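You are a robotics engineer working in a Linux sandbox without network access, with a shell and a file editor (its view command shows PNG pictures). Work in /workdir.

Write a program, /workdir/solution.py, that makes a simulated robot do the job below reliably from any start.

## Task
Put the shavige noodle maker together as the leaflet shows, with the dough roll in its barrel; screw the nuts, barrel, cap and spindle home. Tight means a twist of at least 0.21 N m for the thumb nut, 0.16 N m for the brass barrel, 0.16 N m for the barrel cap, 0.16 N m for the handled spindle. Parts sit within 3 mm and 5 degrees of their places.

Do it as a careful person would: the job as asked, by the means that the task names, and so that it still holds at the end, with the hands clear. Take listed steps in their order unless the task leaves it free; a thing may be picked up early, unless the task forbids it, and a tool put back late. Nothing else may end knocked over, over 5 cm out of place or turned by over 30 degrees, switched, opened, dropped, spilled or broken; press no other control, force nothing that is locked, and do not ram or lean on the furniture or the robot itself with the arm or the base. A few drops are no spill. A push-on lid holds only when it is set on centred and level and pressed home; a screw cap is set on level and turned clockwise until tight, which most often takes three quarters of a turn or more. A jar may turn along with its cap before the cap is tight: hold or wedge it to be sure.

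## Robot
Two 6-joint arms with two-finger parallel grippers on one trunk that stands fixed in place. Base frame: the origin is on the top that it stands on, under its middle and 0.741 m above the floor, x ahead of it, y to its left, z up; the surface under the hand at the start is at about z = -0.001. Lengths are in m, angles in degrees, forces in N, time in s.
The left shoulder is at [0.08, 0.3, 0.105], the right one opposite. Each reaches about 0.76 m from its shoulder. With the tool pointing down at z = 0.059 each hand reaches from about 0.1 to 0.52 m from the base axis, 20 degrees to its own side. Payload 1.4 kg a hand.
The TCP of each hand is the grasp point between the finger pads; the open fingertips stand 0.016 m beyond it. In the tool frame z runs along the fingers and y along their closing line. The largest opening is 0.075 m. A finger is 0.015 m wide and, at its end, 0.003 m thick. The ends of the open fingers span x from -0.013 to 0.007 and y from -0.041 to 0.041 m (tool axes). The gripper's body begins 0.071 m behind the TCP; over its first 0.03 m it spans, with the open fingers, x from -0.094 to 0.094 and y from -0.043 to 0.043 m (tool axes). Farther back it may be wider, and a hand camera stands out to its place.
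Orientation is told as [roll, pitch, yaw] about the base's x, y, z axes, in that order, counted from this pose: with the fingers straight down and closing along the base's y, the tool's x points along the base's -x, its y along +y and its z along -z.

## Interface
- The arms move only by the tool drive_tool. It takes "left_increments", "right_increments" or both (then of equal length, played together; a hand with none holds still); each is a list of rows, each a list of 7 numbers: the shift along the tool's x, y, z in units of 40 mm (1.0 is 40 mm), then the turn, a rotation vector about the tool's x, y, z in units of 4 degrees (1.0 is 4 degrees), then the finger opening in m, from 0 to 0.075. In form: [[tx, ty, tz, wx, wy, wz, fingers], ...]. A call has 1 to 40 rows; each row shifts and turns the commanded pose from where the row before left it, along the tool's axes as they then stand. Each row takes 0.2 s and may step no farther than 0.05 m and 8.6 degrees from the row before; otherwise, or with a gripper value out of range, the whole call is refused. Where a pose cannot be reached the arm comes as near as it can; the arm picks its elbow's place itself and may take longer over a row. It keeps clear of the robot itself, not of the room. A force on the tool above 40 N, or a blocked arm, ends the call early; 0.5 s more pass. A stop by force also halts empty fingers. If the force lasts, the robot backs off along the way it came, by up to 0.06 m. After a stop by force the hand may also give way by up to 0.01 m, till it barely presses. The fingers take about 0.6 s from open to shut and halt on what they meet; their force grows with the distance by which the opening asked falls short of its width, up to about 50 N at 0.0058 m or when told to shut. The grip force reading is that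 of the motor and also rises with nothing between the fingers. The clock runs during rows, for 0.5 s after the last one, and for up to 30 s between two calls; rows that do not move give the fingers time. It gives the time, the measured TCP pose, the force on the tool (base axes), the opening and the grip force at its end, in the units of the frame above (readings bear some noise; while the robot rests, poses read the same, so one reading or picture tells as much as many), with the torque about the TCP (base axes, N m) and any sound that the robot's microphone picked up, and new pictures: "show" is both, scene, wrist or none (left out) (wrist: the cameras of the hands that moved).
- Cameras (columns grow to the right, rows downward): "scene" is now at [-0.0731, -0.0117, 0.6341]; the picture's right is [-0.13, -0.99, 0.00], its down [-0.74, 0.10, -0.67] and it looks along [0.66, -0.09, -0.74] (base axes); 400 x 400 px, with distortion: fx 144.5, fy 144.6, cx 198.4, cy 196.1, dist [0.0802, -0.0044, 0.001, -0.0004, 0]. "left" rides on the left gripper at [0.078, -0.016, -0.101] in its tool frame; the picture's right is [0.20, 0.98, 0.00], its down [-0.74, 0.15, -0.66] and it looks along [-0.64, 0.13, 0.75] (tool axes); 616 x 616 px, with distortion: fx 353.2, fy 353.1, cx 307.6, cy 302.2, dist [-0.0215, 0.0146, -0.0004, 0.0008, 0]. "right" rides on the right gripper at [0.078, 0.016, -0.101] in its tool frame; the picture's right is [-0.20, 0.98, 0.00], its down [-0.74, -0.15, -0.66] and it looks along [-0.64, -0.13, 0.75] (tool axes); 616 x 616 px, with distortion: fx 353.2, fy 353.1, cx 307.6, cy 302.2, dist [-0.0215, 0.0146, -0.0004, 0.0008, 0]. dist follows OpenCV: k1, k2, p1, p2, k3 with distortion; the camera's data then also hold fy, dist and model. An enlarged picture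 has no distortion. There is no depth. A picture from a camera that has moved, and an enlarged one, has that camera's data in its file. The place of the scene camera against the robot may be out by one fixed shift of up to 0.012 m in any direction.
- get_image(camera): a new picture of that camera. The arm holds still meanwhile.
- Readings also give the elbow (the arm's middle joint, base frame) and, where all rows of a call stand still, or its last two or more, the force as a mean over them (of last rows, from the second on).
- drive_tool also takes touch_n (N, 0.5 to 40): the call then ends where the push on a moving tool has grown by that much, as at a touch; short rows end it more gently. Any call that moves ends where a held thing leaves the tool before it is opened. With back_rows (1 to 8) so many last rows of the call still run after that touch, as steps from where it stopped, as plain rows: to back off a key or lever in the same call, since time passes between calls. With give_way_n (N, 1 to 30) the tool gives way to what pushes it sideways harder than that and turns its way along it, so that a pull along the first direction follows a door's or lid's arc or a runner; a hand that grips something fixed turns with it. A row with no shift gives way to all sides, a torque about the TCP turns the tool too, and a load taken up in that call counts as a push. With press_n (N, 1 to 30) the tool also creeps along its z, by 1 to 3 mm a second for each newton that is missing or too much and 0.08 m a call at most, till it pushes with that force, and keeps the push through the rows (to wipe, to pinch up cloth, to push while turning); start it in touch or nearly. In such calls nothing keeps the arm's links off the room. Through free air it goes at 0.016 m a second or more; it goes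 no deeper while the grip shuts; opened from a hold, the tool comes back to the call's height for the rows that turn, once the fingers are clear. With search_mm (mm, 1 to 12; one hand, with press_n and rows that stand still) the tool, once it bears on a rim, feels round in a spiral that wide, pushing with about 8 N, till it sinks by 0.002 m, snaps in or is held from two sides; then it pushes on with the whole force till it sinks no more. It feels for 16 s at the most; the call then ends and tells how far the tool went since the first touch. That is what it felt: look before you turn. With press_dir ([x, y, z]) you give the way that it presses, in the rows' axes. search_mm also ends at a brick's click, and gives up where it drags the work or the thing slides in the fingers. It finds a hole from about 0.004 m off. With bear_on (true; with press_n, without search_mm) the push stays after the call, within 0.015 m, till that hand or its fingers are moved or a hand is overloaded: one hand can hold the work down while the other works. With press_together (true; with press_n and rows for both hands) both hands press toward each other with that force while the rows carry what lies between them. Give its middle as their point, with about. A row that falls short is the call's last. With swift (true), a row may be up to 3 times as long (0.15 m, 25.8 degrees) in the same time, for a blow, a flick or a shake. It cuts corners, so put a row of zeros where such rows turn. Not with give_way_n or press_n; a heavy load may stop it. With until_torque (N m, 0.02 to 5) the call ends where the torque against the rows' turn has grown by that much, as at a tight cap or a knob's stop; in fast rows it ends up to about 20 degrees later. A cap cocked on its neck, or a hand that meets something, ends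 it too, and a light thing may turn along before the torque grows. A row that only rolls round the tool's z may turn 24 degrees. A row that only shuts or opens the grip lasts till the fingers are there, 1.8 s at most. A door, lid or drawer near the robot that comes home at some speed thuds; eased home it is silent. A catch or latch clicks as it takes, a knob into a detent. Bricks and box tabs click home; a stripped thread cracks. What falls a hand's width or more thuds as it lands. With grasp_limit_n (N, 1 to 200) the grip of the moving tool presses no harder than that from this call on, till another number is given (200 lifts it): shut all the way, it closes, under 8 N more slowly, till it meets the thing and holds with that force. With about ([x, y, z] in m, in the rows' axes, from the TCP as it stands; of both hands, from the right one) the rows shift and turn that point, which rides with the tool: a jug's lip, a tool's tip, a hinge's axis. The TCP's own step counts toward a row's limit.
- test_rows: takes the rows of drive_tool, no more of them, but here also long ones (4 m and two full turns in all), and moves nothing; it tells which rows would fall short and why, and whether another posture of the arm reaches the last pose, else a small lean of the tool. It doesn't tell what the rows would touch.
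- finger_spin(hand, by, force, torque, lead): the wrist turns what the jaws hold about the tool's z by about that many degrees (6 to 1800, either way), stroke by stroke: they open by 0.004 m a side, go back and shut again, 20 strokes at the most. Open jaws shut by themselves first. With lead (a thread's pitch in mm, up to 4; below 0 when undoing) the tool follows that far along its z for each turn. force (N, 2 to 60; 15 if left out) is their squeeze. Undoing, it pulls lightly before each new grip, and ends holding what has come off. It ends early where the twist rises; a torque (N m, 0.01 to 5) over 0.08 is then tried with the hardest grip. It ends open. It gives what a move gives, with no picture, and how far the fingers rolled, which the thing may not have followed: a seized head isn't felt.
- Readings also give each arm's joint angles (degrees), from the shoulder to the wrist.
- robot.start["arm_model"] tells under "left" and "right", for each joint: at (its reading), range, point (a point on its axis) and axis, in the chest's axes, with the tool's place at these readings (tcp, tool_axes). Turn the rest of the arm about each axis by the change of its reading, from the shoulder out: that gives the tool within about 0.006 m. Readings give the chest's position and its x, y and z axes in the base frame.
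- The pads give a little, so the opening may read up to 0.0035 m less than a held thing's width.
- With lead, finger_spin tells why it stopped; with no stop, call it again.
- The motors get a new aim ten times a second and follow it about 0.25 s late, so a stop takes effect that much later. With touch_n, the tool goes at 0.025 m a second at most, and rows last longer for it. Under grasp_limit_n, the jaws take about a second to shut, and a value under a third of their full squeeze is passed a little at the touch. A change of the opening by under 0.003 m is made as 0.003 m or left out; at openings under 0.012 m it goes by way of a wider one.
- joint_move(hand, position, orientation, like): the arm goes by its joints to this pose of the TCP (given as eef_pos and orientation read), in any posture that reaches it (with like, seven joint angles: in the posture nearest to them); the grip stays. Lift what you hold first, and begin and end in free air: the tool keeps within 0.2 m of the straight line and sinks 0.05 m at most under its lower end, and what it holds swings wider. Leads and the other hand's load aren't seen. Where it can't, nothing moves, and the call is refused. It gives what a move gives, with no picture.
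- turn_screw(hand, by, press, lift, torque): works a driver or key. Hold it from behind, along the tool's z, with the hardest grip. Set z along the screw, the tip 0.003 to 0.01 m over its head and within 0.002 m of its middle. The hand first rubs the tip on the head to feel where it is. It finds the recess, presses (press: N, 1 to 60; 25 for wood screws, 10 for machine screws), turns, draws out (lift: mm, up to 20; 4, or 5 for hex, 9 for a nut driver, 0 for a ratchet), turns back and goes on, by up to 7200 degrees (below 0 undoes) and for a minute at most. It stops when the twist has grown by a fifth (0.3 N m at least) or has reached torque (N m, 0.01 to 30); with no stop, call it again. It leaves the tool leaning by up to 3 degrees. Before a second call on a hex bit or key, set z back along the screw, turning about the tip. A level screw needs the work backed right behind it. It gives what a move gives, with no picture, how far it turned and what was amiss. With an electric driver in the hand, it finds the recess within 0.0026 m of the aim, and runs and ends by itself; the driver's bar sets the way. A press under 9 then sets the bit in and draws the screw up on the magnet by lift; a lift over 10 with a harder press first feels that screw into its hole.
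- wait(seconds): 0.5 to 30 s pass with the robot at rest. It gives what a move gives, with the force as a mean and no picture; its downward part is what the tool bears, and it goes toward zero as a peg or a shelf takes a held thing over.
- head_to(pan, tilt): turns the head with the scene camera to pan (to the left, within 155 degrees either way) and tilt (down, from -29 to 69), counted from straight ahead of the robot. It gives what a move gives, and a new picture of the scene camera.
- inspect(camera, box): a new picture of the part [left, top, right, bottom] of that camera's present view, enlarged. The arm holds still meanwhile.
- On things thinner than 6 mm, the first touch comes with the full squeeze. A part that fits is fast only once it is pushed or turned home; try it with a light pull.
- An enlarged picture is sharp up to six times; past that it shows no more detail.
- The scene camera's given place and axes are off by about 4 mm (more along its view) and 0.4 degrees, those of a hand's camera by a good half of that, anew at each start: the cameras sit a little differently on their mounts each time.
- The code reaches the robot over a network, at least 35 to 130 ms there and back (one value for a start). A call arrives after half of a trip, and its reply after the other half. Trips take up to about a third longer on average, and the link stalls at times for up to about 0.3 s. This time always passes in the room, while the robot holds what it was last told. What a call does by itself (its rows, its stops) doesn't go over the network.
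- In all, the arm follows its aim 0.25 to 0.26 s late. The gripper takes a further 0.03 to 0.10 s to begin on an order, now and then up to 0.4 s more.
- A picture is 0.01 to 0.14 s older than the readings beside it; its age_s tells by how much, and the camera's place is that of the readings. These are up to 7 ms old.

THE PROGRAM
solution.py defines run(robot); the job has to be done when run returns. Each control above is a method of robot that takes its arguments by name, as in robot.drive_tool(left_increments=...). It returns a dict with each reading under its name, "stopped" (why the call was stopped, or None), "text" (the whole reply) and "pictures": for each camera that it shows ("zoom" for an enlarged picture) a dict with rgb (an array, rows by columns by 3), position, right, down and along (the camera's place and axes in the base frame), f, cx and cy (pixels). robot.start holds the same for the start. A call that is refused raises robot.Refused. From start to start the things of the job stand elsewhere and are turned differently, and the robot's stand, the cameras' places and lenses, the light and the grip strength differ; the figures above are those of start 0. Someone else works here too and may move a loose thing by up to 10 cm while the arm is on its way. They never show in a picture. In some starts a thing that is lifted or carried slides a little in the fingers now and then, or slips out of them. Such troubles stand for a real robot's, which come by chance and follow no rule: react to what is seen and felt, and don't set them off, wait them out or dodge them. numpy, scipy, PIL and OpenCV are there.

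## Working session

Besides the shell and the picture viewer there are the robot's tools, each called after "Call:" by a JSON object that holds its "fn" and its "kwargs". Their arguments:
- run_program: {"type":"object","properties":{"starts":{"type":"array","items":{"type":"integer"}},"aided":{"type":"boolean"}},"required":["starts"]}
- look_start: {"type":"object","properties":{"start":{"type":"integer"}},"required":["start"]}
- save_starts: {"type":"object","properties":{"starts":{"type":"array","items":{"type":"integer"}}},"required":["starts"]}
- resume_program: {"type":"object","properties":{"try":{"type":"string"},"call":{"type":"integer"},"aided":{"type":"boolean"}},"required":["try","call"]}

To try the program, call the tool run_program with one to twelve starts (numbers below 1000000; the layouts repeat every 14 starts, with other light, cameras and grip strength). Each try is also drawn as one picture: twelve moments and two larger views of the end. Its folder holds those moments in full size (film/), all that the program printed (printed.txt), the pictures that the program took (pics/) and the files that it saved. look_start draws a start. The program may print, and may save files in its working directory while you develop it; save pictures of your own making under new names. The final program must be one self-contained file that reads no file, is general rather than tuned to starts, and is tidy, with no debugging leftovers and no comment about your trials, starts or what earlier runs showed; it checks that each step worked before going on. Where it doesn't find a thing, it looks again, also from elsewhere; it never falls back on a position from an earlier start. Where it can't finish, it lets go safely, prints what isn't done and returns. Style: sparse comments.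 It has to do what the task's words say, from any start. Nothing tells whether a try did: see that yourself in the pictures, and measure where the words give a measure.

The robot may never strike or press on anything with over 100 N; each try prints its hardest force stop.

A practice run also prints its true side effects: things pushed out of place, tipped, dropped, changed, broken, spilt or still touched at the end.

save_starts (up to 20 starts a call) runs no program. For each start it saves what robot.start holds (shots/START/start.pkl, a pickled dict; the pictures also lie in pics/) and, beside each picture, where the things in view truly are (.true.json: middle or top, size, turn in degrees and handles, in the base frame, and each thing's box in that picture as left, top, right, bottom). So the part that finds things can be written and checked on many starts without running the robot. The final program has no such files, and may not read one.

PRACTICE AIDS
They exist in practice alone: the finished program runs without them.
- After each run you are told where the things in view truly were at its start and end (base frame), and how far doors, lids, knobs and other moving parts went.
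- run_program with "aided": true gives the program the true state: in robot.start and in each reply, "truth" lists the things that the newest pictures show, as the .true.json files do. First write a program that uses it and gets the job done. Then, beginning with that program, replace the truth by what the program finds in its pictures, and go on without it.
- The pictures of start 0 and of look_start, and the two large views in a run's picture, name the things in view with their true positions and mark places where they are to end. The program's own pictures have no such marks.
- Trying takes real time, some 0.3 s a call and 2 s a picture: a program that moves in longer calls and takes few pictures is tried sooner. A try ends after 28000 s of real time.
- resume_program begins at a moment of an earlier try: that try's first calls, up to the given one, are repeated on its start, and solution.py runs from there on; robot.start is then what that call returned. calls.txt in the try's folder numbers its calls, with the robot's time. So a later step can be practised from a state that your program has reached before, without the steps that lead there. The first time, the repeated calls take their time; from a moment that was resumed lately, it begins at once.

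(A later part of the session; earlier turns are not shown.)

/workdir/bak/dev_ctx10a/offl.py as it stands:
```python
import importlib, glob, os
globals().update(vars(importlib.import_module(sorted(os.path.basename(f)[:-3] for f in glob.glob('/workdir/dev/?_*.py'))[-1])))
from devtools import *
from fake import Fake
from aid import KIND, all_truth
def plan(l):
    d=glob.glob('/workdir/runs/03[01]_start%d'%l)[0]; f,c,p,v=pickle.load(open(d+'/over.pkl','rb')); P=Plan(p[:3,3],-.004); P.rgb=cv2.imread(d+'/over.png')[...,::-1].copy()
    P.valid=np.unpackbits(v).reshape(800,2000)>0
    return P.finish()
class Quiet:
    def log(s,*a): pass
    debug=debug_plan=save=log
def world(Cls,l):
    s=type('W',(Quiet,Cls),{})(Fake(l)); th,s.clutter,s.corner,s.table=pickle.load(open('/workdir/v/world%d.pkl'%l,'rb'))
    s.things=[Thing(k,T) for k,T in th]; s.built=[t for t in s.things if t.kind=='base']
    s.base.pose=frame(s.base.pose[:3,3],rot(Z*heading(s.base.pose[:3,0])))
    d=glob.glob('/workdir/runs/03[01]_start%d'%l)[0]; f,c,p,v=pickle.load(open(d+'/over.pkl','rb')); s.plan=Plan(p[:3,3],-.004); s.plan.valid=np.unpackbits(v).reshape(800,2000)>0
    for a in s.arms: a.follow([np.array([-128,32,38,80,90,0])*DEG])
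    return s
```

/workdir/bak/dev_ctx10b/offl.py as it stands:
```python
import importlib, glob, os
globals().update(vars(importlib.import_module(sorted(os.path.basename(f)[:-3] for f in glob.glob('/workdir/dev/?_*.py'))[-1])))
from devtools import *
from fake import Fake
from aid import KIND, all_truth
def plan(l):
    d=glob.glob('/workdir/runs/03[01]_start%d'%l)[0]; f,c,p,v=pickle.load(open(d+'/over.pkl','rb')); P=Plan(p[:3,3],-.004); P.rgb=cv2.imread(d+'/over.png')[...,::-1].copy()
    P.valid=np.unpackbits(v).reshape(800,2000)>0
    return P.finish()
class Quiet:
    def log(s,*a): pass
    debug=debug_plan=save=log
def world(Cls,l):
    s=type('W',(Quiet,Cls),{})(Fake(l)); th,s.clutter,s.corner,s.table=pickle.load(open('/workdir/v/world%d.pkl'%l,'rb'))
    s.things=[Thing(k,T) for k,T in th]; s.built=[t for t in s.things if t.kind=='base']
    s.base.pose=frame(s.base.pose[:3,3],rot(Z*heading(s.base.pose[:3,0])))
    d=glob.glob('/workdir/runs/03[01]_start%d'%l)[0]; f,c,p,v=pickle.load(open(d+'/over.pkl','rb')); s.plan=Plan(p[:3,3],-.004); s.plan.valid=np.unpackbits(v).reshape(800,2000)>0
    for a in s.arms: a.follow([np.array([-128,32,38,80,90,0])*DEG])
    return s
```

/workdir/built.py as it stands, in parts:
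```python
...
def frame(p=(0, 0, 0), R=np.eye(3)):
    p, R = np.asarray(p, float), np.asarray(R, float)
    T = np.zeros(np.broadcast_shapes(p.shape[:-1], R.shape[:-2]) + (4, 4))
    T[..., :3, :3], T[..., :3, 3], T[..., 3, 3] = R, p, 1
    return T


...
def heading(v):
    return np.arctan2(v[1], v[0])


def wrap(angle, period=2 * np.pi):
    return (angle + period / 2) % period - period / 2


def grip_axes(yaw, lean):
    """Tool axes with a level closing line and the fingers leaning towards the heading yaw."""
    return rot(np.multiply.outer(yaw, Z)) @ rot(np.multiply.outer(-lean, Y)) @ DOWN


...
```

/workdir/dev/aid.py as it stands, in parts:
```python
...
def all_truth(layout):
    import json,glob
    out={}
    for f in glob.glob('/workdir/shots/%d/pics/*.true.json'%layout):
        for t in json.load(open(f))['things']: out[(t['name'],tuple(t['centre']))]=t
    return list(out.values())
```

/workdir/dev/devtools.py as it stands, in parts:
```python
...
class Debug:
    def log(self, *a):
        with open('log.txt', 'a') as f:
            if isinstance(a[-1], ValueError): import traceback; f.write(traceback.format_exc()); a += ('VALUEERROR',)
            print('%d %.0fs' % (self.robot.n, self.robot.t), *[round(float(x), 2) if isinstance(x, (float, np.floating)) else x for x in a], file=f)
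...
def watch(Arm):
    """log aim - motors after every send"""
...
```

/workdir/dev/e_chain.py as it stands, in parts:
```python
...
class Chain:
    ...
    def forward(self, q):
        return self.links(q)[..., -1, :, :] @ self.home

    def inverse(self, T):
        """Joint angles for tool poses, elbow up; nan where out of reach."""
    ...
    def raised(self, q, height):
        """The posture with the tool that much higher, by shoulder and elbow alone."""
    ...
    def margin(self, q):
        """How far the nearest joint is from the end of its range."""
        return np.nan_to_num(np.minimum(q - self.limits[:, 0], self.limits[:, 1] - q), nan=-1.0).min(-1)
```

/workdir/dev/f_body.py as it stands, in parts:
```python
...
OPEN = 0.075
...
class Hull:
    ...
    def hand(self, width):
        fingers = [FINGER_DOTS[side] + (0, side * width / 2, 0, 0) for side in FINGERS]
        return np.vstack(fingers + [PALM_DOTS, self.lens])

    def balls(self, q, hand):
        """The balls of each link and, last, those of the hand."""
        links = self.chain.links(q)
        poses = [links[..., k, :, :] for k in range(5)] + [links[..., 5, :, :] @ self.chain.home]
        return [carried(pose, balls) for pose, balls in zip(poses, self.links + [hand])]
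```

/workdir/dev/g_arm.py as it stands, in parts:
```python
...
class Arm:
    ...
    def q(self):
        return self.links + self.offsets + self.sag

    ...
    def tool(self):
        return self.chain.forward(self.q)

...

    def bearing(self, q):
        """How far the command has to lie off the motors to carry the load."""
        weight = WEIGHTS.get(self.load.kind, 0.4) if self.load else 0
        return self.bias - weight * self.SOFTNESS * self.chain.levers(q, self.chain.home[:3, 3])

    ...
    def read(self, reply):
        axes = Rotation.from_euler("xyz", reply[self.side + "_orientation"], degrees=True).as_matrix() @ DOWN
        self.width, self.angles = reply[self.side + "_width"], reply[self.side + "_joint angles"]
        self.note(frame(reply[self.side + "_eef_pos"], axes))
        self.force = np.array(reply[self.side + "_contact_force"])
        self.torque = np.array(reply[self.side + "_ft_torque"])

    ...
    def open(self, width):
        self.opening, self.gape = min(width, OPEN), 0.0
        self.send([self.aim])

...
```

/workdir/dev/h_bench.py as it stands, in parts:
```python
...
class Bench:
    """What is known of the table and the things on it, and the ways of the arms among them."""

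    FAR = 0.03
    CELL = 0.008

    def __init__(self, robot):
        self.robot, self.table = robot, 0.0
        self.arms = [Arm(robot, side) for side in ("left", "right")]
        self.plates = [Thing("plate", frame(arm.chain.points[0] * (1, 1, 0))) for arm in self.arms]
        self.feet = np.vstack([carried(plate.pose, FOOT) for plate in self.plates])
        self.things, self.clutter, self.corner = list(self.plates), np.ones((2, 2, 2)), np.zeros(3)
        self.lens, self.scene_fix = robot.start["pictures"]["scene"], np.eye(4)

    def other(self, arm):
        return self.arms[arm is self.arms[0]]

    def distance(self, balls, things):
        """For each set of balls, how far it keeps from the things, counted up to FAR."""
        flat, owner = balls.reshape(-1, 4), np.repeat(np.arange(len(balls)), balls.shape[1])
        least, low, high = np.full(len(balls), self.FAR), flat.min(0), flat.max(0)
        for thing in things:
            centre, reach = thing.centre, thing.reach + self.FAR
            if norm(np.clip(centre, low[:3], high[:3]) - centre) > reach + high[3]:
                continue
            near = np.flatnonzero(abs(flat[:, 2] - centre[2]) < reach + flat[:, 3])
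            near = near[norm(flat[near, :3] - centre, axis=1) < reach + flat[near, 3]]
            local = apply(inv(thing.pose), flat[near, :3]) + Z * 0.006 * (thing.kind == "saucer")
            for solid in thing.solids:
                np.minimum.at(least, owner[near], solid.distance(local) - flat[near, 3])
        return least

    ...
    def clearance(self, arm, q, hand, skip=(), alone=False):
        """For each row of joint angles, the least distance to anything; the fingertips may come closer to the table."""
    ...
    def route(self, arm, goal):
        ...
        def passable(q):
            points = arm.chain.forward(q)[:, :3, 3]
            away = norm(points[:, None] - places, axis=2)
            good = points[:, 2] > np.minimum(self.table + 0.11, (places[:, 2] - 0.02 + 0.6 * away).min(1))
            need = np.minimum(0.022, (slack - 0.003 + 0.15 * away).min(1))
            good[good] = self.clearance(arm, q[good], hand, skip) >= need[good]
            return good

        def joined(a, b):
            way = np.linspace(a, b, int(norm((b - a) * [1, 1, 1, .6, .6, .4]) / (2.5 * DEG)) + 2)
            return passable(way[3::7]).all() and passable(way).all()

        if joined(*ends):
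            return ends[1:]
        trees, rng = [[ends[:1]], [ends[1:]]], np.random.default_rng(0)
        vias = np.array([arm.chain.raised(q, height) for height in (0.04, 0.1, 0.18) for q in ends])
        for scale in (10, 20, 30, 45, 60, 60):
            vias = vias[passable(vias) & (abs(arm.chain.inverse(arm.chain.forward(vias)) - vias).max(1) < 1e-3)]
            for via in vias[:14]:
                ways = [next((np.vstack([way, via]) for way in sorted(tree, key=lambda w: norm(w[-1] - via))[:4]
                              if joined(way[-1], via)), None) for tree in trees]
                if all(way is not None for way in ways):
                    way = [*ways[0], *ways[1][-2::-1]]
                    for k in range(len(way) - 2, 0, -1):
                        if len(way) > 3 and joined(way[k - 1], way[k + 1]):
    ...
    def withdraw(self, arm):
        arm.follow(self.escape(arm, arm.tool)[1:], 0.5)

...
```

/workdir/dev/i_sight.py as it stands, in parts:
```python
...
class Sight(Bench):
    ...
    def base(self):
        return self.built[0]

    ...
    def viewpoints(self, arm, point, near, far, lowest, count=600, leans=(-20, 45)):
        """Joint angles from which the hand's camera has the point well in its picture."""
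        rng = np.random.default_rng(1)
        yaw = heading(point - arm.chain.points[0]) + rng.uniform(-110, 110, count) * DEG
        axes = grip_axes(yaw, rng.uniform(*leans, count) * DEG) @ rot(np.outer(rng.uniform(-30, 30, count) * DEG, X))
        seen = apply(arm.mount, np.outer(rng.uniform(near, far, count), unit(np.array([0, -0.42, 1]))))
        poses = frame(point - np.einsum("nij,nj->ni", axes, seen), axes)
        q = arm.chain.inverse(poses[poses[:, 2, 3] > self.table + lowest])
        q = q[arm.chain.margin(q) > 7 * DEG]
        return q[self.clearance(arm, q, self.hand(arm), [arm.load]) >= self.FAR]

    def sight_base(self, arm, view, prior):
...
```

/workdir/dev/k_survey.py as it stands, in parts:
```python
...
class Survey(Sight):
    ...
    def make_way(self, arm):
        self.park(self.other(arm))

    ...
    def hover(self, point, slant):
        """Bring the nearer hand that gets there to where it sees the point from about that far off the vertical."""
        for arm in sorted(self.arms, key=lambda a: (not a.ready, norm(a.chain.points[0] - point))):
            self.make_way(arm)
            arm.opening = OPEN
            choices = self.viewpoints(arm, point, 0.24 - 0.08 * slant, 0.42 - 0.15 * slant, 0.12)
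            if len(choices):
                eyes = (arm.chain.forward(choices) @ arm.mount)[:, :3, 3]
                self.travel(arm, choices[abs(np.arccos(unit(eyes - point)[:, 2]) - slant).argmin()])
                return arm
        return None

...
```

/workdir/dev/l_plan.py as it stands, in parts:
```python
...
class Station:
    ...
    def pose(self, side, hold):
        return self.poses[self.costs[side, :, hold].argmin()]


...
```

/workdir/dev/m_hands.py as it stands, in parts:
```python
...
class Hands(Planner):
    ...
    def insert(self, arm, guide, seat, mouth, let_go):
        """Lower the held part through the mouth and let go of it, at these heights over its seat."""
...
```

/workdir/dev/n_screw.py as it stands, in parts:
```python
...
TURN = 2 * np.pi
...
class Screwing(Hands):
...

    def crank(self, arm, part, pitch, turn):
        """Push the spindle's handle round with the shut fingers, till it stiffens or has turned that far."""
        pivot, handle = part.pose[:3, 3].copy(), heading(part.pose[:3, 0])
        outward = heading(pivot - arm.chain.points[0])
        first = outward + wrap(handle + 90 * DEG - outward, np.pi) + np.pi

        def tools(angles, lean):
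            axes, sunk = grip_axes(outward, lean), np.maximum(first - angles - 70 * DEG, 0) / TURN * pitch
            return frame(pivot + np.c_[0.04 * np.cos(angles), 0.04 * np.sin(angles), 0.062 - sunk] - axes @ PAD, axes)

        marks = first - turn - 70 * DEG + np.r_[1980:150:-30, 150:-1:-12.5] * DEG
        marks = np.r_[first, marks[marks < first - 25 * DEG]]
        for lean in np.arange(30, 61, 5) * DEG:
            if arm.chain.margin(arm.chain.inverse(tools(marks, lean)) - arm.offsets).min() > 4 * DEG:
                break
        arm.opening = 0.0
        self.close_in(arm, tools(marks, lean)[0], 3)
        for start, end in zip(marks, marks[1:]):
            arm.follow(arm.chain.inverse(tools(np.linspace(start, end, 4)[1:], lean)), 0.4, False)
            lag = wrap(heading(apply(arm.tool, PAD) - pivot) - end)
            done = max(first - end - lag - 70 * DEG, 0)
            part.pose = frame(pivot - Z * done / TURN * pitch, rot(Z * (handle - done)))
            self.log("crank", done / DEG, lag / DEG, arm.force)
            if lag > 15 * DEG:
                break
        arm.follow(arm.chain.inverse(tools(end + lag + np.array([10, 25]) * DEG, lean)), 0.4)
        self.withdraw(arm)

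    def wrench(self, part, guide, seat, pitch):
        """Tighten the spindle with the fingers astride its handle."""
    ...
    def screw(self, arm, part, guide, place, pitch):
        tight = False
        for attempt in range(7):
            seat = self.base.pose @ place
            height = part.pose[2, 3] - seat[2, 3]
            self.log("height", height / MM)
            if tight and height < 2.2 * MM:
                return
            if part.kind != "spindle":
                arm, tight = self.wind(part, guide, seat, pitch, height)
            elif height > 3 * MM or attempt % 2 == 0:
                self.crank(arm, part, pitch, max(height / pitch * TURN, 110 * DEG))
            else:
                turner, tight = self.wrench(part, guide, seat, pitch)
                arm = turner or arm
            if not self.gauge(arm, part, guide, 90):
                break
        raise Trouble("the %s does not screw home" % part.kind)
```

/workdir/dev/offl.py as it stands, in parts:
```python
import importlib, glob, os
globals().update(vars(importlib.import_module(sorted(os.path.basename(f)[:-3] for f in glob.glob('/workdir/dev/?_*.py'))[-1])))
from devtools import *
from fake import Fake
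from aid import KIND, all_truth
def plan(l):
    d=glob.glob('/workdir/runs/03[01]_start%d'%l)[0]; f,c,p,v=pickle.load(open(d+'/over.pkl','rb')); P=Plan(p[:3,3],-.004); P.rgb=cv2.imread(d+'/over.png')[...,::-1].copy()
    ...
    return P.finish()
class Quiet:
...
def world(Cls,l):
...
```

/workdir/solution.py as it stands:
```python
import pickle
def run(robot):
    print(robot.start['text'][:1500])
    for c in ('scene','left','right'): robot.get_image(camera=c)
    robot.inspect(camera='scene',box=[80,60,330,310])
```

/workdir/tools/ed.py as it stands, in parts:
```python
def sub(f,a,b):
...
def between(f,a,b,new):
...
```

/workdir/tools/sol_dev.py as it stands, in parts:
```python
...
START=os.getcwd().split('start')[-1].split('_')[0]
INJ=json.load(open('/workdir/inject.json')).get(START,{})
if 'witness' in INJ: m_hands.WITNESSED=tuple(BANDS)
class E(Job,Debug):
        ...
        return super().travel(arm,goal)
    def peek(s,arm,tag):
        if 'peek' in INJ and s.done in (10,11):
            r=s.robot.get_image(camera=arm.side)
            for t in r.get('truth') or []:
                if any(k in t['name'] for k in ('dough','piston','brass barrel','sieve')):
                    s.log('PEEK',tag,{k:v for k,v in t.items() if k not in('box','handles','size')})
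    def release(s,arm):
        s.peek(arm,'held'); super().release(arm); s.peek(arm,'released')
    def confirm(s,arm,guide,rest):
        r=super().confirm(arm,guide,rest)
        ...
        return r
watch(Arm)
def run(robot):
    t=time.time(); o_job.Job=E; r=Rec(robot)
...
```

View /workdir/v/a.png

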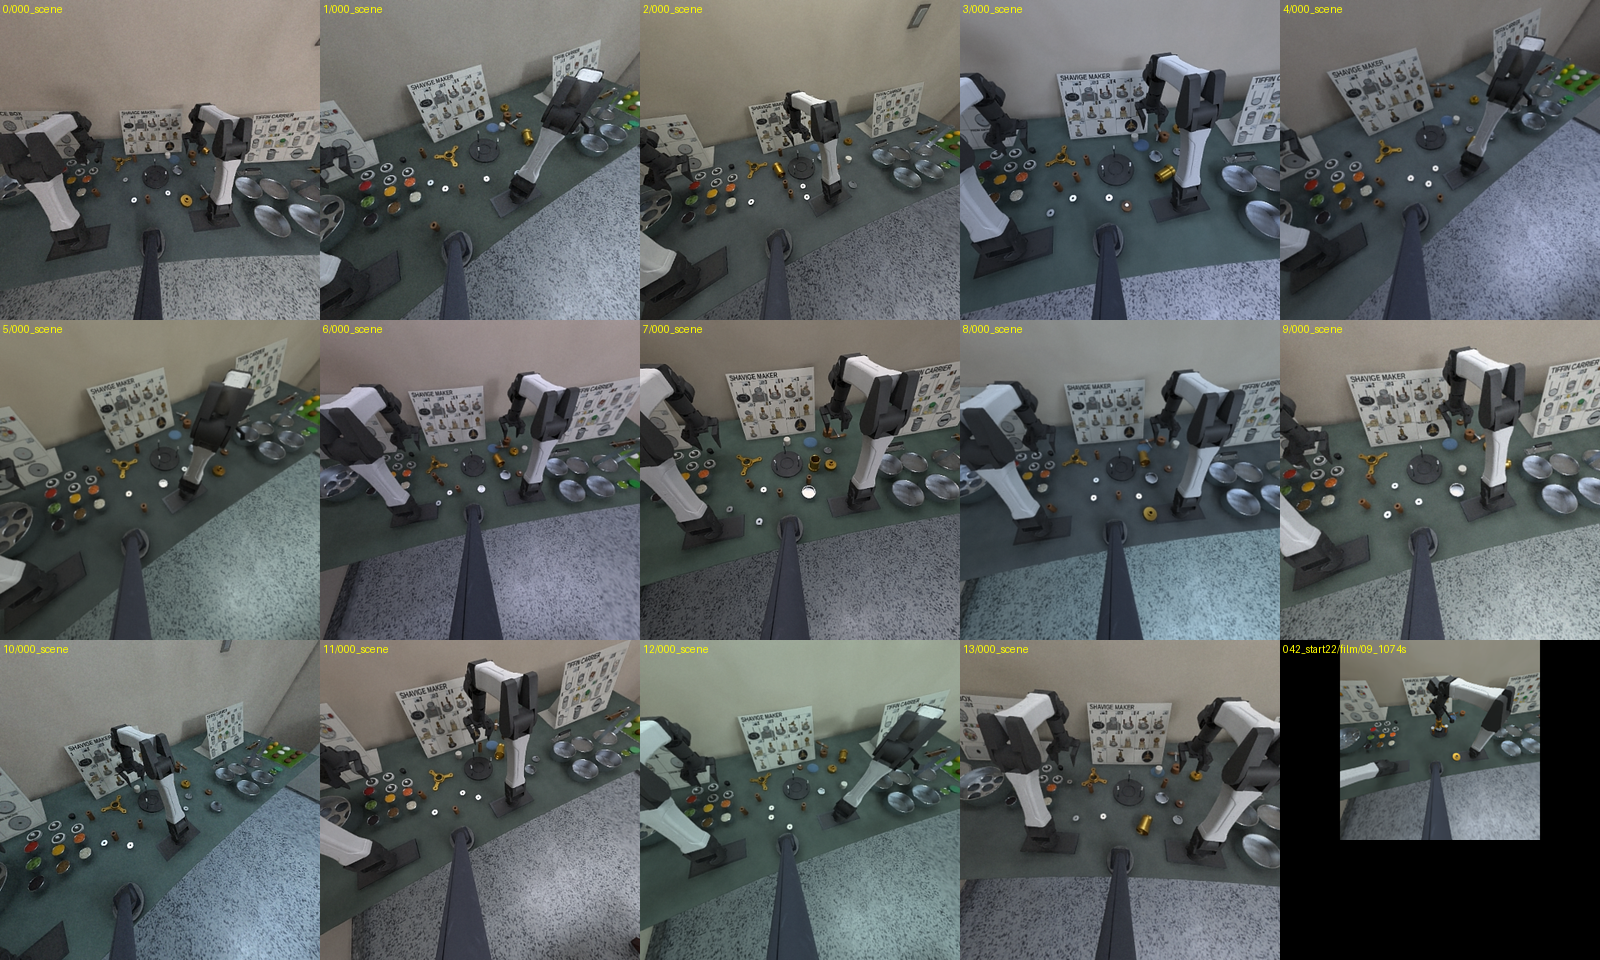

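```bash
cd /workdir; cat > tools/wall.py <<'E'
import sys,glob,re; sys.path.insert(0,'dev')
from offl import *
s=world(Job,1); a=s.arms[0]
def ext(q):
    b=np.vstack(a.hull.balls(np.array(q)*DEG,a.hull.hand(OPEN))); return (b[:,1]+b[:,3]).max(), b[(b[:,1]+b[:,3]).argmax()], a.chain.forward(np.array(q)*DEG)[:3,3]
print(ext([-90,32,38,80,90,0])); print(ext([-101.8,29.4,39.4,59.7,77.6,1.6])); print(ext([-90,20,52,80,90,0]));print(ext([-90,10,62,78,90,0]))
for l in range(14):
    T={t['name']:t for t in all_truth(l)}
    print(l,[(k[:8],T[k]['centre'][:2],T[k]['yaw']) for k in('chilli powder cup','masoor dal cup') if k in T])
E
python tools/wall.py; cat dev/f_body.py
```

```text
(np.float64(0.8097538879402286), array([0.06, 0.77, 0.44, 0.04]), array([0.06, 0.75, 0.24]))
(np.float64(0.830939409942056), array([0.04, 0.83, 0.41, 0.  ]), array([-0.01,  0.81,  0.3 ]))
(np.float64(0.763829644905339), array([0.06, 0.72, 0.45, 0.04]), array([0.06, 0.7 , 0.25]))
(np.float64(0.7204624951361193), array([0.06, 0.68, 0.47, 0.04]), array([0.06, 0.66, 0.27]))
0 [('masoor d', [0.345, 0.345], 87.0)]
1 [('chilli p', [0.397, 0.255], 94.0)]
2 [('chilli p', [0.431, 0.285], 84.0)]
3 [('masoor d', [0.32, 0.302], 83.0)]
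4 [('chilli p', [0.341, 0.305], 96.0)]
5 [('chilli p', [0.388, 0.212], 88.0)]
6 []
7 [('masoor d', [0.324, 0.361], 91.0)]
8 [('masoor d', [0.322, 0.324], 91.0)]
9 [('masoor d', [0.355, 0.295], 84.0)]
10 [('chilli p', [0.411, 0.215], 88.0)]
11 [('chilli p', [0.411, 0.313], 89.0)]
12 []
13 [('masoor d', [0.314, 0.371], 93.0)]
from e_chain import *


def finger(side):
    tip = [(5.8, 0, 16), (5.8, 2.5, 16), (-4.7, 0, 16), (-4.7, 2.5, 16)]
    knee = [(5.9, 0, -10.7), (5.9, 7.5, -10.7), (-17.6, 0, 1.2), (-17.6, 6, 1.2)]
    root = [(12, 5.7, -52), (6.1, 24.6, -52), (-77, 5.7, -52), (-77, 19.7, -52)]
    pieces = [(tip + knee, [(0, 1), (0, 2), (1, 5), (2, 6)]), (knee + root, [(2, 6)]),
              (box((-91, 12), (5, 33), (-68, -52)), [])]
    return [Block(np.multiply(corners, (1, side, 1)), lines=lines) for corners, lines in pieces]


def beads(a, b, radius, count):
    return np.c_[np.linspace(a, b, count), np.full(count, radius)]


def dots(solids, steps):
    return np.vstack([np.insert(s.skin(step * MM), 3, step * MM / 6, 1) for s, step in zip(solids, steps)])


OPEN = 0.075
TIP = 0.012 * Z
FINGERS = {side: finger(side) for side in (-1, 1)}
PALM = [Block(box((-91, 9), (-46, 46), (-80, -60))), Block(box((-100, -12), (-32, 32), (-190, -80)))]
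FINGER_DOTS = {side: dots(FINGERS[side], (6, 11, 16)) for side in FINGERS}
PALM_DOTS = dots(PALM[:1], (16,))
POLE = np.vstack([beads((0, 0, 0.02), (0, 0, 0.08), 0.062, 3), beads((0, 0, 0.1), (-0.02, 0, 0.6), 0.04, 14)])
# The robot refuses a move that, by its readings, brings these balls of a finger and of an arm's foot together.
KNUCKLES = np.array([(-2.3, 0.4, 6.7, 12), (1.4, 9.9, -34.6, 12), (-31.7, 5.1, -25.7, 13)]) * MM
FOOT = beads((0, -0.07, 0.041), (0, 0.07, 0.041), 0.042, 15)


def gripper(tool, width):
    return [(FINGERS[side], tool @ frame(Y * side * width / 2)) for side in FINGERS] + [(PALM, tool)]


def carried(poses, balls):
    """Balls (x, y, z, radius) as they lie for each of the poses."""
    centres = balls[:, :3] @ np.swapaxes(poses[..., :3, :3], -1, -2) + poses[..., None, :3, 3]
    return np.concatenate([centres, np.broadcast_to(balls[:, 3:], centres.shape[:-1] + (1,))], -1)


def apart(a, b):
    """The least distance between two sets of balls."""
    p, q = a[..., :3], np.swapaxes(b[..., :3], -1, -2)
    squares = (p ** 2).sum(-1, keepdims=True) + (q ** 2).sum(-2, keepdims=True) - 2 * p @ q
    return (np.sqrt(np.maximum(squares, 0)) - a[..., 3:] - b[..., None, :, 3]).min((-1, -2))


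class Hull:
    """The room that one arm takes up, as balls."""

    def __init__(self, chain, camera):
        self.chain = chain
        foot, shoulder, elbow, wrist, side, roll = chain.points
        self.links = [np.vstack([beads(foot * (1, 1, 0.2), foot, 0.042, 3), beads(shoulder, shoulder, 0.052, 1)]),
                      beads(shoulder, elbow, 0.04, 9),
                      np.vstack([beads(elbow, elbow + 0.06 * Z, 0.046, 3), beads(elbow + 0.06 * Z, wrist, 0.036, 9)]),
                      beads(wrist + 0.03 * X, side + 0.03 * Z, 0.043, 3),
                      beads(chain.wrist, roll + 0.03 * X, 0.036, 3)]
        self.lens = np.vstack([beads(camera + (0.01, 0, -0.011), camera, 0.021, 1),
                               beads(camera, (-0.02, 0, -0.115), 0.009, 7),
                               beads((-0.086, 0, -0.09), (-0.086, 0, -0.105), 0.022, 2)])

    def hand(self, width):
        fingers = [FINGER_DOTS[side] + (0, side * width / 2, 0, 0) for side in FINGERS]
        return np.vstack(fingers + [PALM_DOTS, self.lens])

    def balls(self, q, hand):
        """The balls of each link and, last, those of the hand."""
        links = self.chain.links(q)
        poses = [links[..., k, :, :] for k in range(5)] + [links[..., 5, :, :] @ self.chain.home]
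        return [carried(pose, balls) for pose, balls in zip(poses, self.links + [hand])]
```

```bash
cd /workdir; python - <<'E'
import sys; sys.path.insert(0,'tools')
from ed import *
sub('g_arm.py','''    def bearing(self, q):
''','''    def span(self, q):
        """How far to the side the fingers or the camera reach."""
        tools = self.chain.forward(q)
        return abs(np.array([tools, tools @ self.mount])[..., 1, 3]).max(0)

    def bearing(self, q):
''')
sub('h_bench.py','''    CELL = 0.008
''','''    CELL = 0.008
    # The room at the robot's sides is not mapped, so the arms pass there drawn in.
    SPAN = 0.7
''')
sub('h_bench.py','''            need = np.minimum(0.022,''','''            good &= arm.span(q) < max(self.SPAN, arm.span(ends).max() + 0.02)
            need = np.minimum(0.022,''')
sub('h_bench.py','''        vias = np.array([arm.chain.raised(q, height) for height in (0.04, 0.1, 0.18) for q in ends])
''','''        vias = [np.array([-100, 8, 66, 76, 90, 0]) * DEG] * int(ends[:, 0].min() < -90 * DEG)
        vias = np.array(vias + [arm.chain.raised(q, height) for height in (0.04, 0.1, 0.18) for q in ends])
''')
sub('i_sight.py','''        q = q[arm.chain.margin(q) > 7 * DEG]
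        return q[self.clearance(arm, q, self.hand(arm), [arm.load]) >= self.FAR]
''','''        q = q[arm.chain.margin(q) > 7 * DEG]
        return q[(self.clearance(arm, q, self.hand(arm), [arm.load]) >= self.FAR) & (arm.span(q) < self.SPAN + 0.05)]
''')
between('n_screw.py','''    def crank(self''','''        arm.opening = 0.0
''','''    def crank(self, part, pitch, turn):
        """Push the spindle's handle round with the shut fingers, till it stiffens or has turned that far."""
        pivot, handle = part.pose[:3, 3].copy(), heading(part.pose[:3, 0])
        arm = self.nearest(pivot)[0]
        outward = heading(pivot - arm.chain.points[0])
        first = outward + wrap(handle + 90 * DEG - outward, np.pi) + np.pi

        def tools(angles, lean):
            axes, sunk = grip_axes(outward, lean), np.maximum(first - angles - 70 * DEG, 0) / TURN * pitch
            return frame(pivot + np.c_[0.04 * np.cos(angles), 0.04 * np.sin(angles), 0.062 - sunk] - axes @ PAD, axes)

        marks = first - turn - 70 * DEG + np.r_[1980:150:-30, 150:-1:-12.5] * DEG
        marks = np.r_[first, marks[marks < first - 25 * DEG]]
        for lean in np.arange(30, 61, 5) * DEG:
            if arm.chain.margin(arm.chain.inverse(tools(marks, lean)) - arm.offsets).min() > 4 * DEG:
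                break
        self.make_way(arm)
''')
sub('n_screw.py','''np.array([10, 25]) * DEG, lean)), 0.4)
        self.withdraw(arm)
''','''np.array([10, 25]) * DEG, lean)), 0.4)
        self.withdraw(arm)
        return arm
''')
sub('n_screw.py','''                self.crank(arm, part, pitch,''','''                arm = self.crank(part, pitch,''')
sub('k_survey.py','''        for arm in sorted(self.arms, key=lambda a: (not a.ready, norm(a.chain.points[0] - point))):
''','''        for arm in self.nearest(point):
''')
sub('h_bench.py','''    def distance(self, balls, things):
''','''    def nearest(self, point):
        return sorted(self.arms, key=lambda arm: (not arm.ready, norm(arm.chain.points[0] - point)))

    def distance(self, balls, things):
''')
E
cat dev/fake.py; timeout 1200 tools/par.sh tools/dry.py
```

```text
"""Offline stand-in: kinematic robot without pictures."""
from i_sight import *
import pickle
class Fake:
    class Refused(Exception): pass
    def __init__(s,layout):
        s.start=pickle.load(open('/workdir/shots/%d/start.pkl'%layout,'rb')); s.state={k:v for k,v in s.start.items() if k.startswith(('left_','right_'))}; s.n=0; s.t=0; s.truth=[]
        s.ch={k:Chain(s.start['arm_model'][k],s.start['chest position']) for k in ('left','right')}
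    def drive_tool(s,**k):
        s.n+=1
        for side in ('left','right'):
            rows=k.get(side+'_increments')
            if not rows: continue
            T=frame(s.state[side+'_eef_pos'],Rotation.from_euler('xyz',s.state[side+'_orientation'],degrees=True).as_matrix()@DOWN)
            m=3 if k.get('swift') else 1
            for r in np.array(rows):
                assert norm(r[:3])*.04<=.05*m and norm(r[3:6])*4<=8.6*m and 0<=r[6]<=.075
                T=T@frame(r[:3]*.04,rot(r[3:6]*4*DEG))
            s.t+=.2*len(rows)+.6
            s.state[side+'_eef_pos']=T[:3,3]; s.state[side+'_orientation']=Rotation.from_matrix(T[:3,:3]@DOWN).as_euler('xyz',degrees=True); s.state[side+'_joint angles']=np.insert(s.ch[side].inverse(T)/DEG,2,0); s.state[side+'_width']=r[6] if r[6] else getattr(s,'grip',0)
        return dict(s.state,stopped=None,text='')
    def joint_move(s,**k): return dict(s.state,stopped=None,text='')
0 barr R l-45 | spin* R l120 | spin L l67 | [ 40. -11.  99.  32. -62.] wit az90 el14 d0.28 cpu 53s sim 868s calls 483
1 barr R l-45 | cap R l45 | spin* R l-127 | spin R l67 | [ 25. -41.  39.  39.  54.] wit az79 el-10 d0.25 cpu 45s sim 771s calls 468
2 barr R l-67 | spin R l75 | [ 35. -40.  60.   9. -46.] wit az93 el12 d0.27 cpu 43s sim 753s calls 462
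3 barr L l-45 | spin R l37 | [30. -2. 88. 88. 16.] wit az98 el-5 d0.36 cpu 43s sim 840s calls 470
4 barr R l67 | pist R l52 | [ 30. -40.  60.  60.  26.] wit az86 el2 d0.27 cpu 42s sim 761s calls 460
5 barr* R l97 | barr R l59 | spin* R l-14 | spin R l75 | [ 30. -50.  30.  30.  58.] wit az82 el7 d0.36 cpu 63s sim 790s calls 481
6 barr R l75 | spin* R l44 | spin R l67 | [  35. -104.   -4.  -44.  -35.] wit az90 el13 d0.28 cpu 57s sim 857s calls 480
7 spin* R l135 | spin L l67 | [ 35.  -5.  95.  36. -54.] wit az87 el14 d0.28 cpu 53s sim 886s calls 506
8 leg R l45 | barr R l82 | spin R l97 | [  45. -103.   -3.  -54.  -46.] wit az93 el13 d0.28 cpu 49s sim 866s calls 475
9 barr R l75 | spin* R l135 | spin L l67 | [ 30. -11.  89.  29. -55.] wit az103 el-3 d0.24 cpu 54s sim 866s calls 477
10 spin R l37 | [ 25. -47.  33.  33.  16.] wit az99 el-1 d0.44 cpu 33s sim 733s calls 457
11 barr R l82 | spin* R l-112 | spin R l67 | [ 30. -32.  58.  58.  51.] wit az88 el6 d0.33 cpu 54s sim 767s calls 467
12 barr R l-52 | spin R l37 | [25. -9. 71. 71. 19.] wit az94 el-1 d0.41 cpu 37s sim 771s calls 464
13 barr R l75 | spin* R l112 | spin R l67 | [  40. -104.    6.  -52.  -53.] wit az84 el7 d0.30 cpu 51s sim 840s calls 501
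```

```bash
cd /workdir; python - <<'E'
s=open('tools/sol_dev.py').read()
i=s.index("    def peek"); j=s.index("watch(Arm)\n")
s=s[:i]+"""    def peek(s,arm,tag):
        if 'peek' in INJ and s.done>=10:
            r=s.robot.get_image(camera=arm.side)
            s.log('PEEK',tag,*['%s %s t%s'%(t['name'].split()[1],np.round(np.array(t['centre'])*1000),t['tilt']) for t in r.get('truth') or [] if any(k in t['name'] for k in ('dough','piston','brass barrel','sieve'))])
    def release(s,arm):
        s.peek(arm,'held'); super().release(arm); s.peek(arm,'released')
    def save(s,name):
        s.peek(min(s.arms,key=lambda a:norm(a.tool[:3,3]-s.base.centre)),'end'); super().save(name)
"""+s[j:]
open('tools/sol_dev.py','w').write(s)
import json
json.dump({str(k):{'peek':1} for k in (43,47,52,46,49,55)},open('inject.json','w'))
E
cp tools/sol_dev.py solution.py; cp -r dev bak/dev_ctx11a
```

```text
(no output)
```

Call:
{"fn": "run_program", "kwargs": {"starts": [43,47,52,46,49,55], "aided": true}}

```text
start 43: the program ran to its end; ended at 1326 s after 817 calls; force stops 0; side effects: none; picture: runs/050_start43/film.png
truly, at the start (base frame, m): steel catch cup middle [0.254, -0.679, 0.013], turned 79.0 degrees; teak leg middle [0.469, 0.001, 0.028], turned 70.0 degrees; teak leg middle [0.101, 0.047, 0.028], turned 174.0 degrees; teak leg middle [0.191, -0.098, 0.028], turned -171.0 degrees; three-armed collar middle [0.391, -0.118, 0.008], turned 96.0 degrees; steamed dough roll middle [0.462, -0.484, 0.018], turned 149.0 degrees; teak piston middle [0.51, -0.654, 0.011], turned 124.0 degrees; thumb nut middle [0.192, -0.224, 0.006], turned 6.0 degrees; thumb nut middle [0.235, -0.035, 0.006], turned -108.0 degrees; thumb nut middle [0.296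, 0.015, 0.006], turned 26.0 degrees; brass barrel middle [0.309, -0.558, 0.026], turned 155.0 degrees; barrel cap middle [0.614, -0.607, 0.019], turned 11.0 degrees; handled spindle middle [0.469, -0.578, 0.008], turned -167.0 degrees; chilli powder cup middle [0.397, 0.255, 0.018], turned 94.0 degrees; cardamom cup middle [0.317, 0.25, 0.018], turned 94.0 degrees; window cup lid middle [0.477, 0.26, 0.008], turned 94.0 degrees
truly, at the end (base frame, m): steel catch cup middle [0.347, -0.286, 0.025], turned -68.0 degrees; teak leg middle [0.295, -0.244, 0.04], turned -179.0 degrees; teak leg middle [0.336, -0.35, 0.04], turned -105.0 degrees; teak leg middle [0.408, -0.261, 0.04], turned -101.0 degrees; three-armed collar middle [0.344, -0.301, 0.08], turned 171.0 degrees; thumb nut middle [0.337, -0.35, 0.086], turned 154.0 degrees; thumb nut middle [0.408, -0.261, 0.086], turned -62.0 degrees; thumb nut middle [0.295, -0.244, 0.086], turned 104.0 degrees; brass barrel middle [0.347, -0.285, 0.116], turned 21.0 degrees; barrel cap middle [0.347, -0.285, 0.162], turned -18.0 degrees; handled spindle middle [0.347, -0.285, 0.2], turned 71.0 degrees; tiffin tin middle [0.107, -0.808, 0.022], turned 94.0 degrees
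The noodle maker is put together.
real 2037 cpu 168 434496
89 196s TROUBLE the cup is not where it was
527 909s TROUBLE the collar is not where it was
528 910s TROUBLE the right arm did not get where it was sent
670 1105s TROUBLE the right arm did not get where it was sent
673 1108s TROUBLE the barrel is not where it was

start 47: the program ran to its end; ended at 1455 s after 865 calls; force stops 0; side effects: none; picture: runs/050_start47/film.png
truly, at the start (base frame, m): steel catch cup middle [0.25, -0.513, 0.013], turned -161.0 degrees; teak leg middle [0.426, -0.238, 0.028], turned -178.0 degrees; teak leg middle [0.388, -0.007, 0.028], turned -121.0 degrees; teak leg middle [0.101, -0.096, 0.028], turned 180.0 degrees; three-armed collar middle [0.375, -0.142, 0.008], turned 177.0 degrees; noodle sieve middle [0.165, -0.242, 0.004], turned -179.0 degrees; steamed dough roll middle [0.42, -0.699, 0.016], turned -137.0 degrees; teak piston middle [0.144, -0.652, 0.011], turned -137.0 degrees; thumb nut middle [0.514, -0.095, 0.006], turned 51.0 degrees; thumb nut middle [0.207, -0.071, 0.006], turned -141.0 degrees; thumb nut middle [0.173, -0.385, 0.006], turned 74.0 degrees; brass barrel middle [0.331, -0.619, 0.026], turned -23.0 degrees; barrel cap middle [0.066, -0.524, 0.019], turned -158.0 degrees; handled spindle middle [0.554, -0.653, 0.008], turned -67.0 degrees; chilli powder cup middle [0.388, 0.212, 0.018], turned 88.0 degrees; round spice tin middle [0.317, 0.369, 0.031], turned -92.0 degrees
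truly, at the end (base frame, m): steel catch cup middle [0.299, -0.339, 0.025], turned -115.0 degrees; teak leg middle [0.365, -0.344, 0.04], turned 161.0 degrees; teak leg middle [0.262, -0.393, 0.04], turned 174.0 degrees; teak leg middle [0.271, -0.279, 0.04], turned 121.0 degrees; three-armed collar middle [0.289, -0.353, 0.08], turned 146.0 degrees; thumb nut middle [0.365, -0.344, 0.086], turned 51.0 degrees; thumb nut middle [0.262, -0.394, 0.086], turned 134.0 degrees; thumb nut middle [0.27, -0.28, 0.086], turned 124.0 degrees; brass barrel middle [0.299, -0.34, 0.116], turned -179.0 degrees; barrel cap middle [0.299, -0.34, 0.162], turned -69.0 degrees; handled spindle middle [0.299, -0.34, 0.201], turned 45.0 degrees
The noodle maker is put together.
real 2221 cpu 257 435572
619 1008s TROUBLE no hand can bring the spindle to its place
654 1083s TROUBLE no hand can bring the spindle to its place
688 1161s TROUBLE no hand can bring the spindle to its place

start 52: the program ran to its end; ended at 1265 s after 774 calls; force stops 0; side effects: none; picture: runs/050_start52/film.png
truly, at the start (base frame, m): steel catch cup middle [0.058, -0.578, 0.009], turned -86.0 degrees; teak leg middle [0.243, -0.066, 0.024], turned 138.0 degrees; teak leg middle [0.42, -0.02, 0.024], turned -164.0 degrees; teak leg middle [0.222, -0.191, 0.024], turned 34.0 degrees; three-armed collar middle [0.424, -0.134, 0.004], turned -13.0 degrees; noodle sieve middle [0.211, -0.526, 0.0], turned 36.0 degrees; steamed dough roll middle [0.446, -0.312, 0.012], turned -173.0 degrees; teak piston middle [0.16, -0.649, 0.007], turned -163.0 degrees; thumb nut middle [0.251, -0.015, 0.002], turned 111.0 degrees; thumb nut middle [0.168, -0.1, 0.002], turned -85.0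 degrees; thumb nut middle [0.155, -0.446, 0.002], turned -122.0 degrees; brass barrel middle [0.321, -0.475, 0.031], turned 100.0 degrees; barrel cap middle [0.291, -0.581, 0.014], turned 82.0 degrees; handled spindle middle [0.405, -0.646, 0.032], turned -2.0 degrees; chilli powder cup middle [0.411, 0.215, 0.014], turned 88.0 degrees; round spice tin middle [0.341, 0.372, 0.027], turned -92.0 degrees
truly, at the end (base frame, m): steel catch cup middle [0.322, -0.338, 0.021], turned 4.0 degrees; teak leg middle [0.288, -0.394, 0.036], turned 65.0 degrees; teak leg middle [0.388, -0.34, 0.036], turned 138.0 degrees; teak leg middle [0.291, -0.279, 0.036], turned 32.0 degrees; three-armed collar middle [0.339, -0.338, 0.076], turned -92.0 degrees; thumb nut middle [0.291, -0.279, 0.082], turned 34.0 degrees; thumb nut middle [0.287, -0.393, 0.082], turned -180.0 degrees; thumb nut middle [0.388, -0.34, 0.082], turned -62.0 degrees; brass barrel middle [0.322, -0.337, 0.111], turned 119.0 degrees; barrel cap middle [0.322, -0.337, 0.157], turned 121.0 degrees; handled spindle middle [0.322, -0.337, 0.196], turned -1.0 degrees
The noodle maker is put together.
real 1994 cpu 153 430036
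602 1024s TROUBLE the spindle is not where it was

start 46: the program ran to its end; ended at 1285 s after 828 calls; force stops 0; side effects: none; picture: runs/050_start46/film.png
truly, at the start (base frame, m): steel catch cup middle [0.164, -0.524, 0.012], turned 132.0 degrees; teak leg middle [0.212, 0.07, 0.027], turned 26.0 degrees; teak leg middle [0.011, -0.119, 0.027], turned 62.0 degrees; teak leg middle [0.124, 0.101, 0.027], turned 124.0 degrees; three-armed collar middle [0.387, -0.009, 0.007], turned -87.0 degrees; noodle sieve middle [0.259, -0.472, 0.003], turned 129.0 degrees; steamed dough roll middle [0.352, -0.438, 0.017], turned 169.0 degrees; teak piston middle [0.635, -0.596, 0.009], turned 162.0 degrees; thumb nut middle [0.096, -0.11, 0.005], turned 52.0 degrees; thumb nut middle [0.146, -0.176, 0.005], turned -76.0 degrees; thumb nut middle [0.162, -0.053, 0.005], turned 166.0 degrees; brass barrel middle [0.157, -0.409, 0.024], turned -58.0 degrees; barrel cap middle [0.435, -0.639, 0.017], turned -131.0 degrees; handled spindle middle [0.618, -0.473, 0.041], turned 64.0 degrees; chilli powder cup middle [0.341, 0.305, 0.017], turned 96.0 degrees; window cup lid middle [0.42, 0.314, 0.007], turned 96.0 degrees
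truly, at the end (base frame, m): steel catch cup middle [0.329, -0.255, 0.024], turned -152.0 degrees; teak leg middle [0.29, -0.201, 0.038], turned -18.0 degrees; teak leg middle [0.394, -0.248, 0.038], turned -20.0 degrees; teak leg middle [0.302, -0.315, 0.038], turned 40.0 degrees; three-armed collar middle [0.345, -0.253, 0.078], turned -84.0 degrees; thumb nut middle [0.301, -0.315, 0.084], turned -26.0 degrees; thumb nut middle [0.394, -0.248, 0.084], turned -111.0 degrees; thumb nut middle [0.289, -0.201, 0.084], turned 110.0 degrees; brass barrel middle [0.329, -0.255, 0.114], turned -179.0 degrees; barrel cap middle [0.329, -0.255, 0.16], turned -62.0 degrees; handled spindle middle [0.329, -0.255, 0.199], turned 56.0 degrees; tiffin tin middle [0.104, -0.771, 0.02], turned 96.0 degrees
The noodle maker is put together.
real 2010 cpu 140 411144
576 937s TROUBLE the piston does not sit right
612 973s TROUBLE stopped in row 4 (right hand): the held thing left the tool; the commanded pose is now the me

start 49: the program ran to its end; ended at 1511 s after 861 calls; force stops 0; side effects: none; picture: runs/050_start49/film.png
truly, at the start (base frame, m): steel catch cup middle [0.142, -0.109, 0.014], turned 3.0 degrees; teak leg middle [0.161, 0.021, 0.029], turned 36.0 degrees; teak leg middle [0.234, 0.156, 0.029], turned -38.0 degrees; teak leg middle [0.202, -0.123, 0.029], turned 86.0 degrees; three-armed collar middle [0.389, 0.185, 0.009], turned -48.0 degrees; noodle sieve middle [0.376, -0.274, 0.005], turned 32.0 degrees; steamed dough roll middle [0.482, -0.058, 0.017], turned 60.0 degrees; thumb nut middle [0.198, 0.098, 0.007], turned -78.0 degrees; thumb nut middle [0.134, 0.246, 0.007], turned -115.0 degrees; thumb nut middle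 [0.056, 0.124, 0.007], turned 172.0 degrees; brass barrel middle [0.286, -0.172, 0.036], turned 86.0 degrees; barrel cap middle [0.274, -0.257, 0.019], turned -161.0 degrees; handled spindle middle [0.497, -0.364, 0.009], turned -87.0 degrees; window cup lid middle [0.404, 0.362, 0.009], turned 91.0 degrees; masoor dal cup middle [0.324, 0.361, 0.019], turned 91.0 degrees; spindle holder middle [0.506, -0.308, 0.017], turned 104.0 degrees
truly, at the end (base frame, m): steel catch cup middle [0.333, -0.033, 0.026], turned -50.0 degrees; teak leg middle [0.399, -0.034, 0.041], turned 3.0 degrees; teak leg middle [0.3, 0.023, 0.041], turned -58.0 degrees; teak leg middle [0.299, -0.09, 0.041], turned 74.0 degrees; three-armed collar middle [0.349, -0.034, 0.081], turned -91.0 degrees; thumb nut middle [0.299, -0.09, 0.087], turned -123.0 degrees; thumb nut middle [0.398, -0.034, 0.087], turned -70.0 degrees; thumb nut middle [0.3, 0.024, 0.087], turned 122.0 degrees; brass barrel middle [0.332, -0.034, 0.116], turned 86.0 degrees; barrel cap middle [0.332, -0.034, 0.162], turned -122.0 degrees; handled spindle middle [0.332, -0.034, 0.201], turned 99.0 degrees; tiffin tin middle [0.059, -0.675, 0.022], turned 91.0 degrees; tiffin tin middle [0.057, -0.525, 0.022], turned 91.0 degrees
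The noodle maker is put together.
real 2200 cpu 163 402136
91 194s TROUBLE the cup is not where it was

start 55: the program ran to its end; ended at 1528 s after 865 calls; force stops 0; side effects: none; picture: runs/050_start55/film.png
truly, at the start (base frame, m): steel catch cup middle [0.302, -0.189, 0.014], turned -46.0 degrees; teak leg middle [0.33, 0.176, 0.029], turned 22.0 degrees; teak leg middle [0.391, -0.21, 0.029], turned 65.0 degrees; three-armed collar middle [0.434, 0.181, 0.009], turned -77.0 degrees; noodle sieve middle [0.196, -0.256, 0.005], turned -53.0 degrees; steamed dough roll middle [0.494, -0.188, 0.021], turned 97.0 degrees; teak piston middle [0.285, -0.28, 0.011], turned 88.0 degrees; thumb nut middle [0.376, 0.302, 0.007], turned -164.0 degrees; thumb nut middle [0.185, 0.092, 0.007], turned 114.0 degrees; thumb nut middle [0.167, 0.218, 0.007], turned -8.0 degrees; brass barrel middle [0.153, -0.1, 0.026], turned -21.0 degrees; barrel cap middle [0.467, -0.39, 0.019], turned -142.0 degrees; handled spindle middle [0.617, -0.304, 0.009], turned 84.0 degrees; window cup lid middle [0.394, 0.375, 0.009], turned 93.0 degrees; masoor dal cup middle [0.314, 0.371, 0.019], turned 93.0 degrees; spindle holder middle [0.51, -0.29, 0.017], turned 93.0 degrees
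truly, at the end (base frame, m): steel catch cup middle [0.341, -0.023, 0.026], turned -84.0 degrees; teak leg middle [0.305, 0.031, 0.041], turned -54.0 degrees; teak leg middle [0.311, -0.082, 0.041], turned 100.0 degrees; three-armed collar middle [0.358, -0.024, 0.081], turned -87.0 degrees; thumb nut middle [0.305, 0.032, 0.087], turned -170.0 degrees; thumb nut middle [0.311, -0.082, 0.087], turned 77.0 degrees; brass barrel middle [0.341, -0.024, 0.116], turned -137.0 degrees; barrel cap middle [0.341, -0.024, 0.162], turned -83.0 degrees; handled spindle middle [0.341, -0.024, 0.201], turned 14.0 degrees; tiffin tin middle [0.095, -0.676, 0.022], turned 93.0 degrees; tiffin tin middle [0.087, -0.526, 0.022], turned 93.0 degrees
The noodle maker is put together.
real 2284 cpu 175 402132
87 192s TROUBLE the cup is not where it was
```

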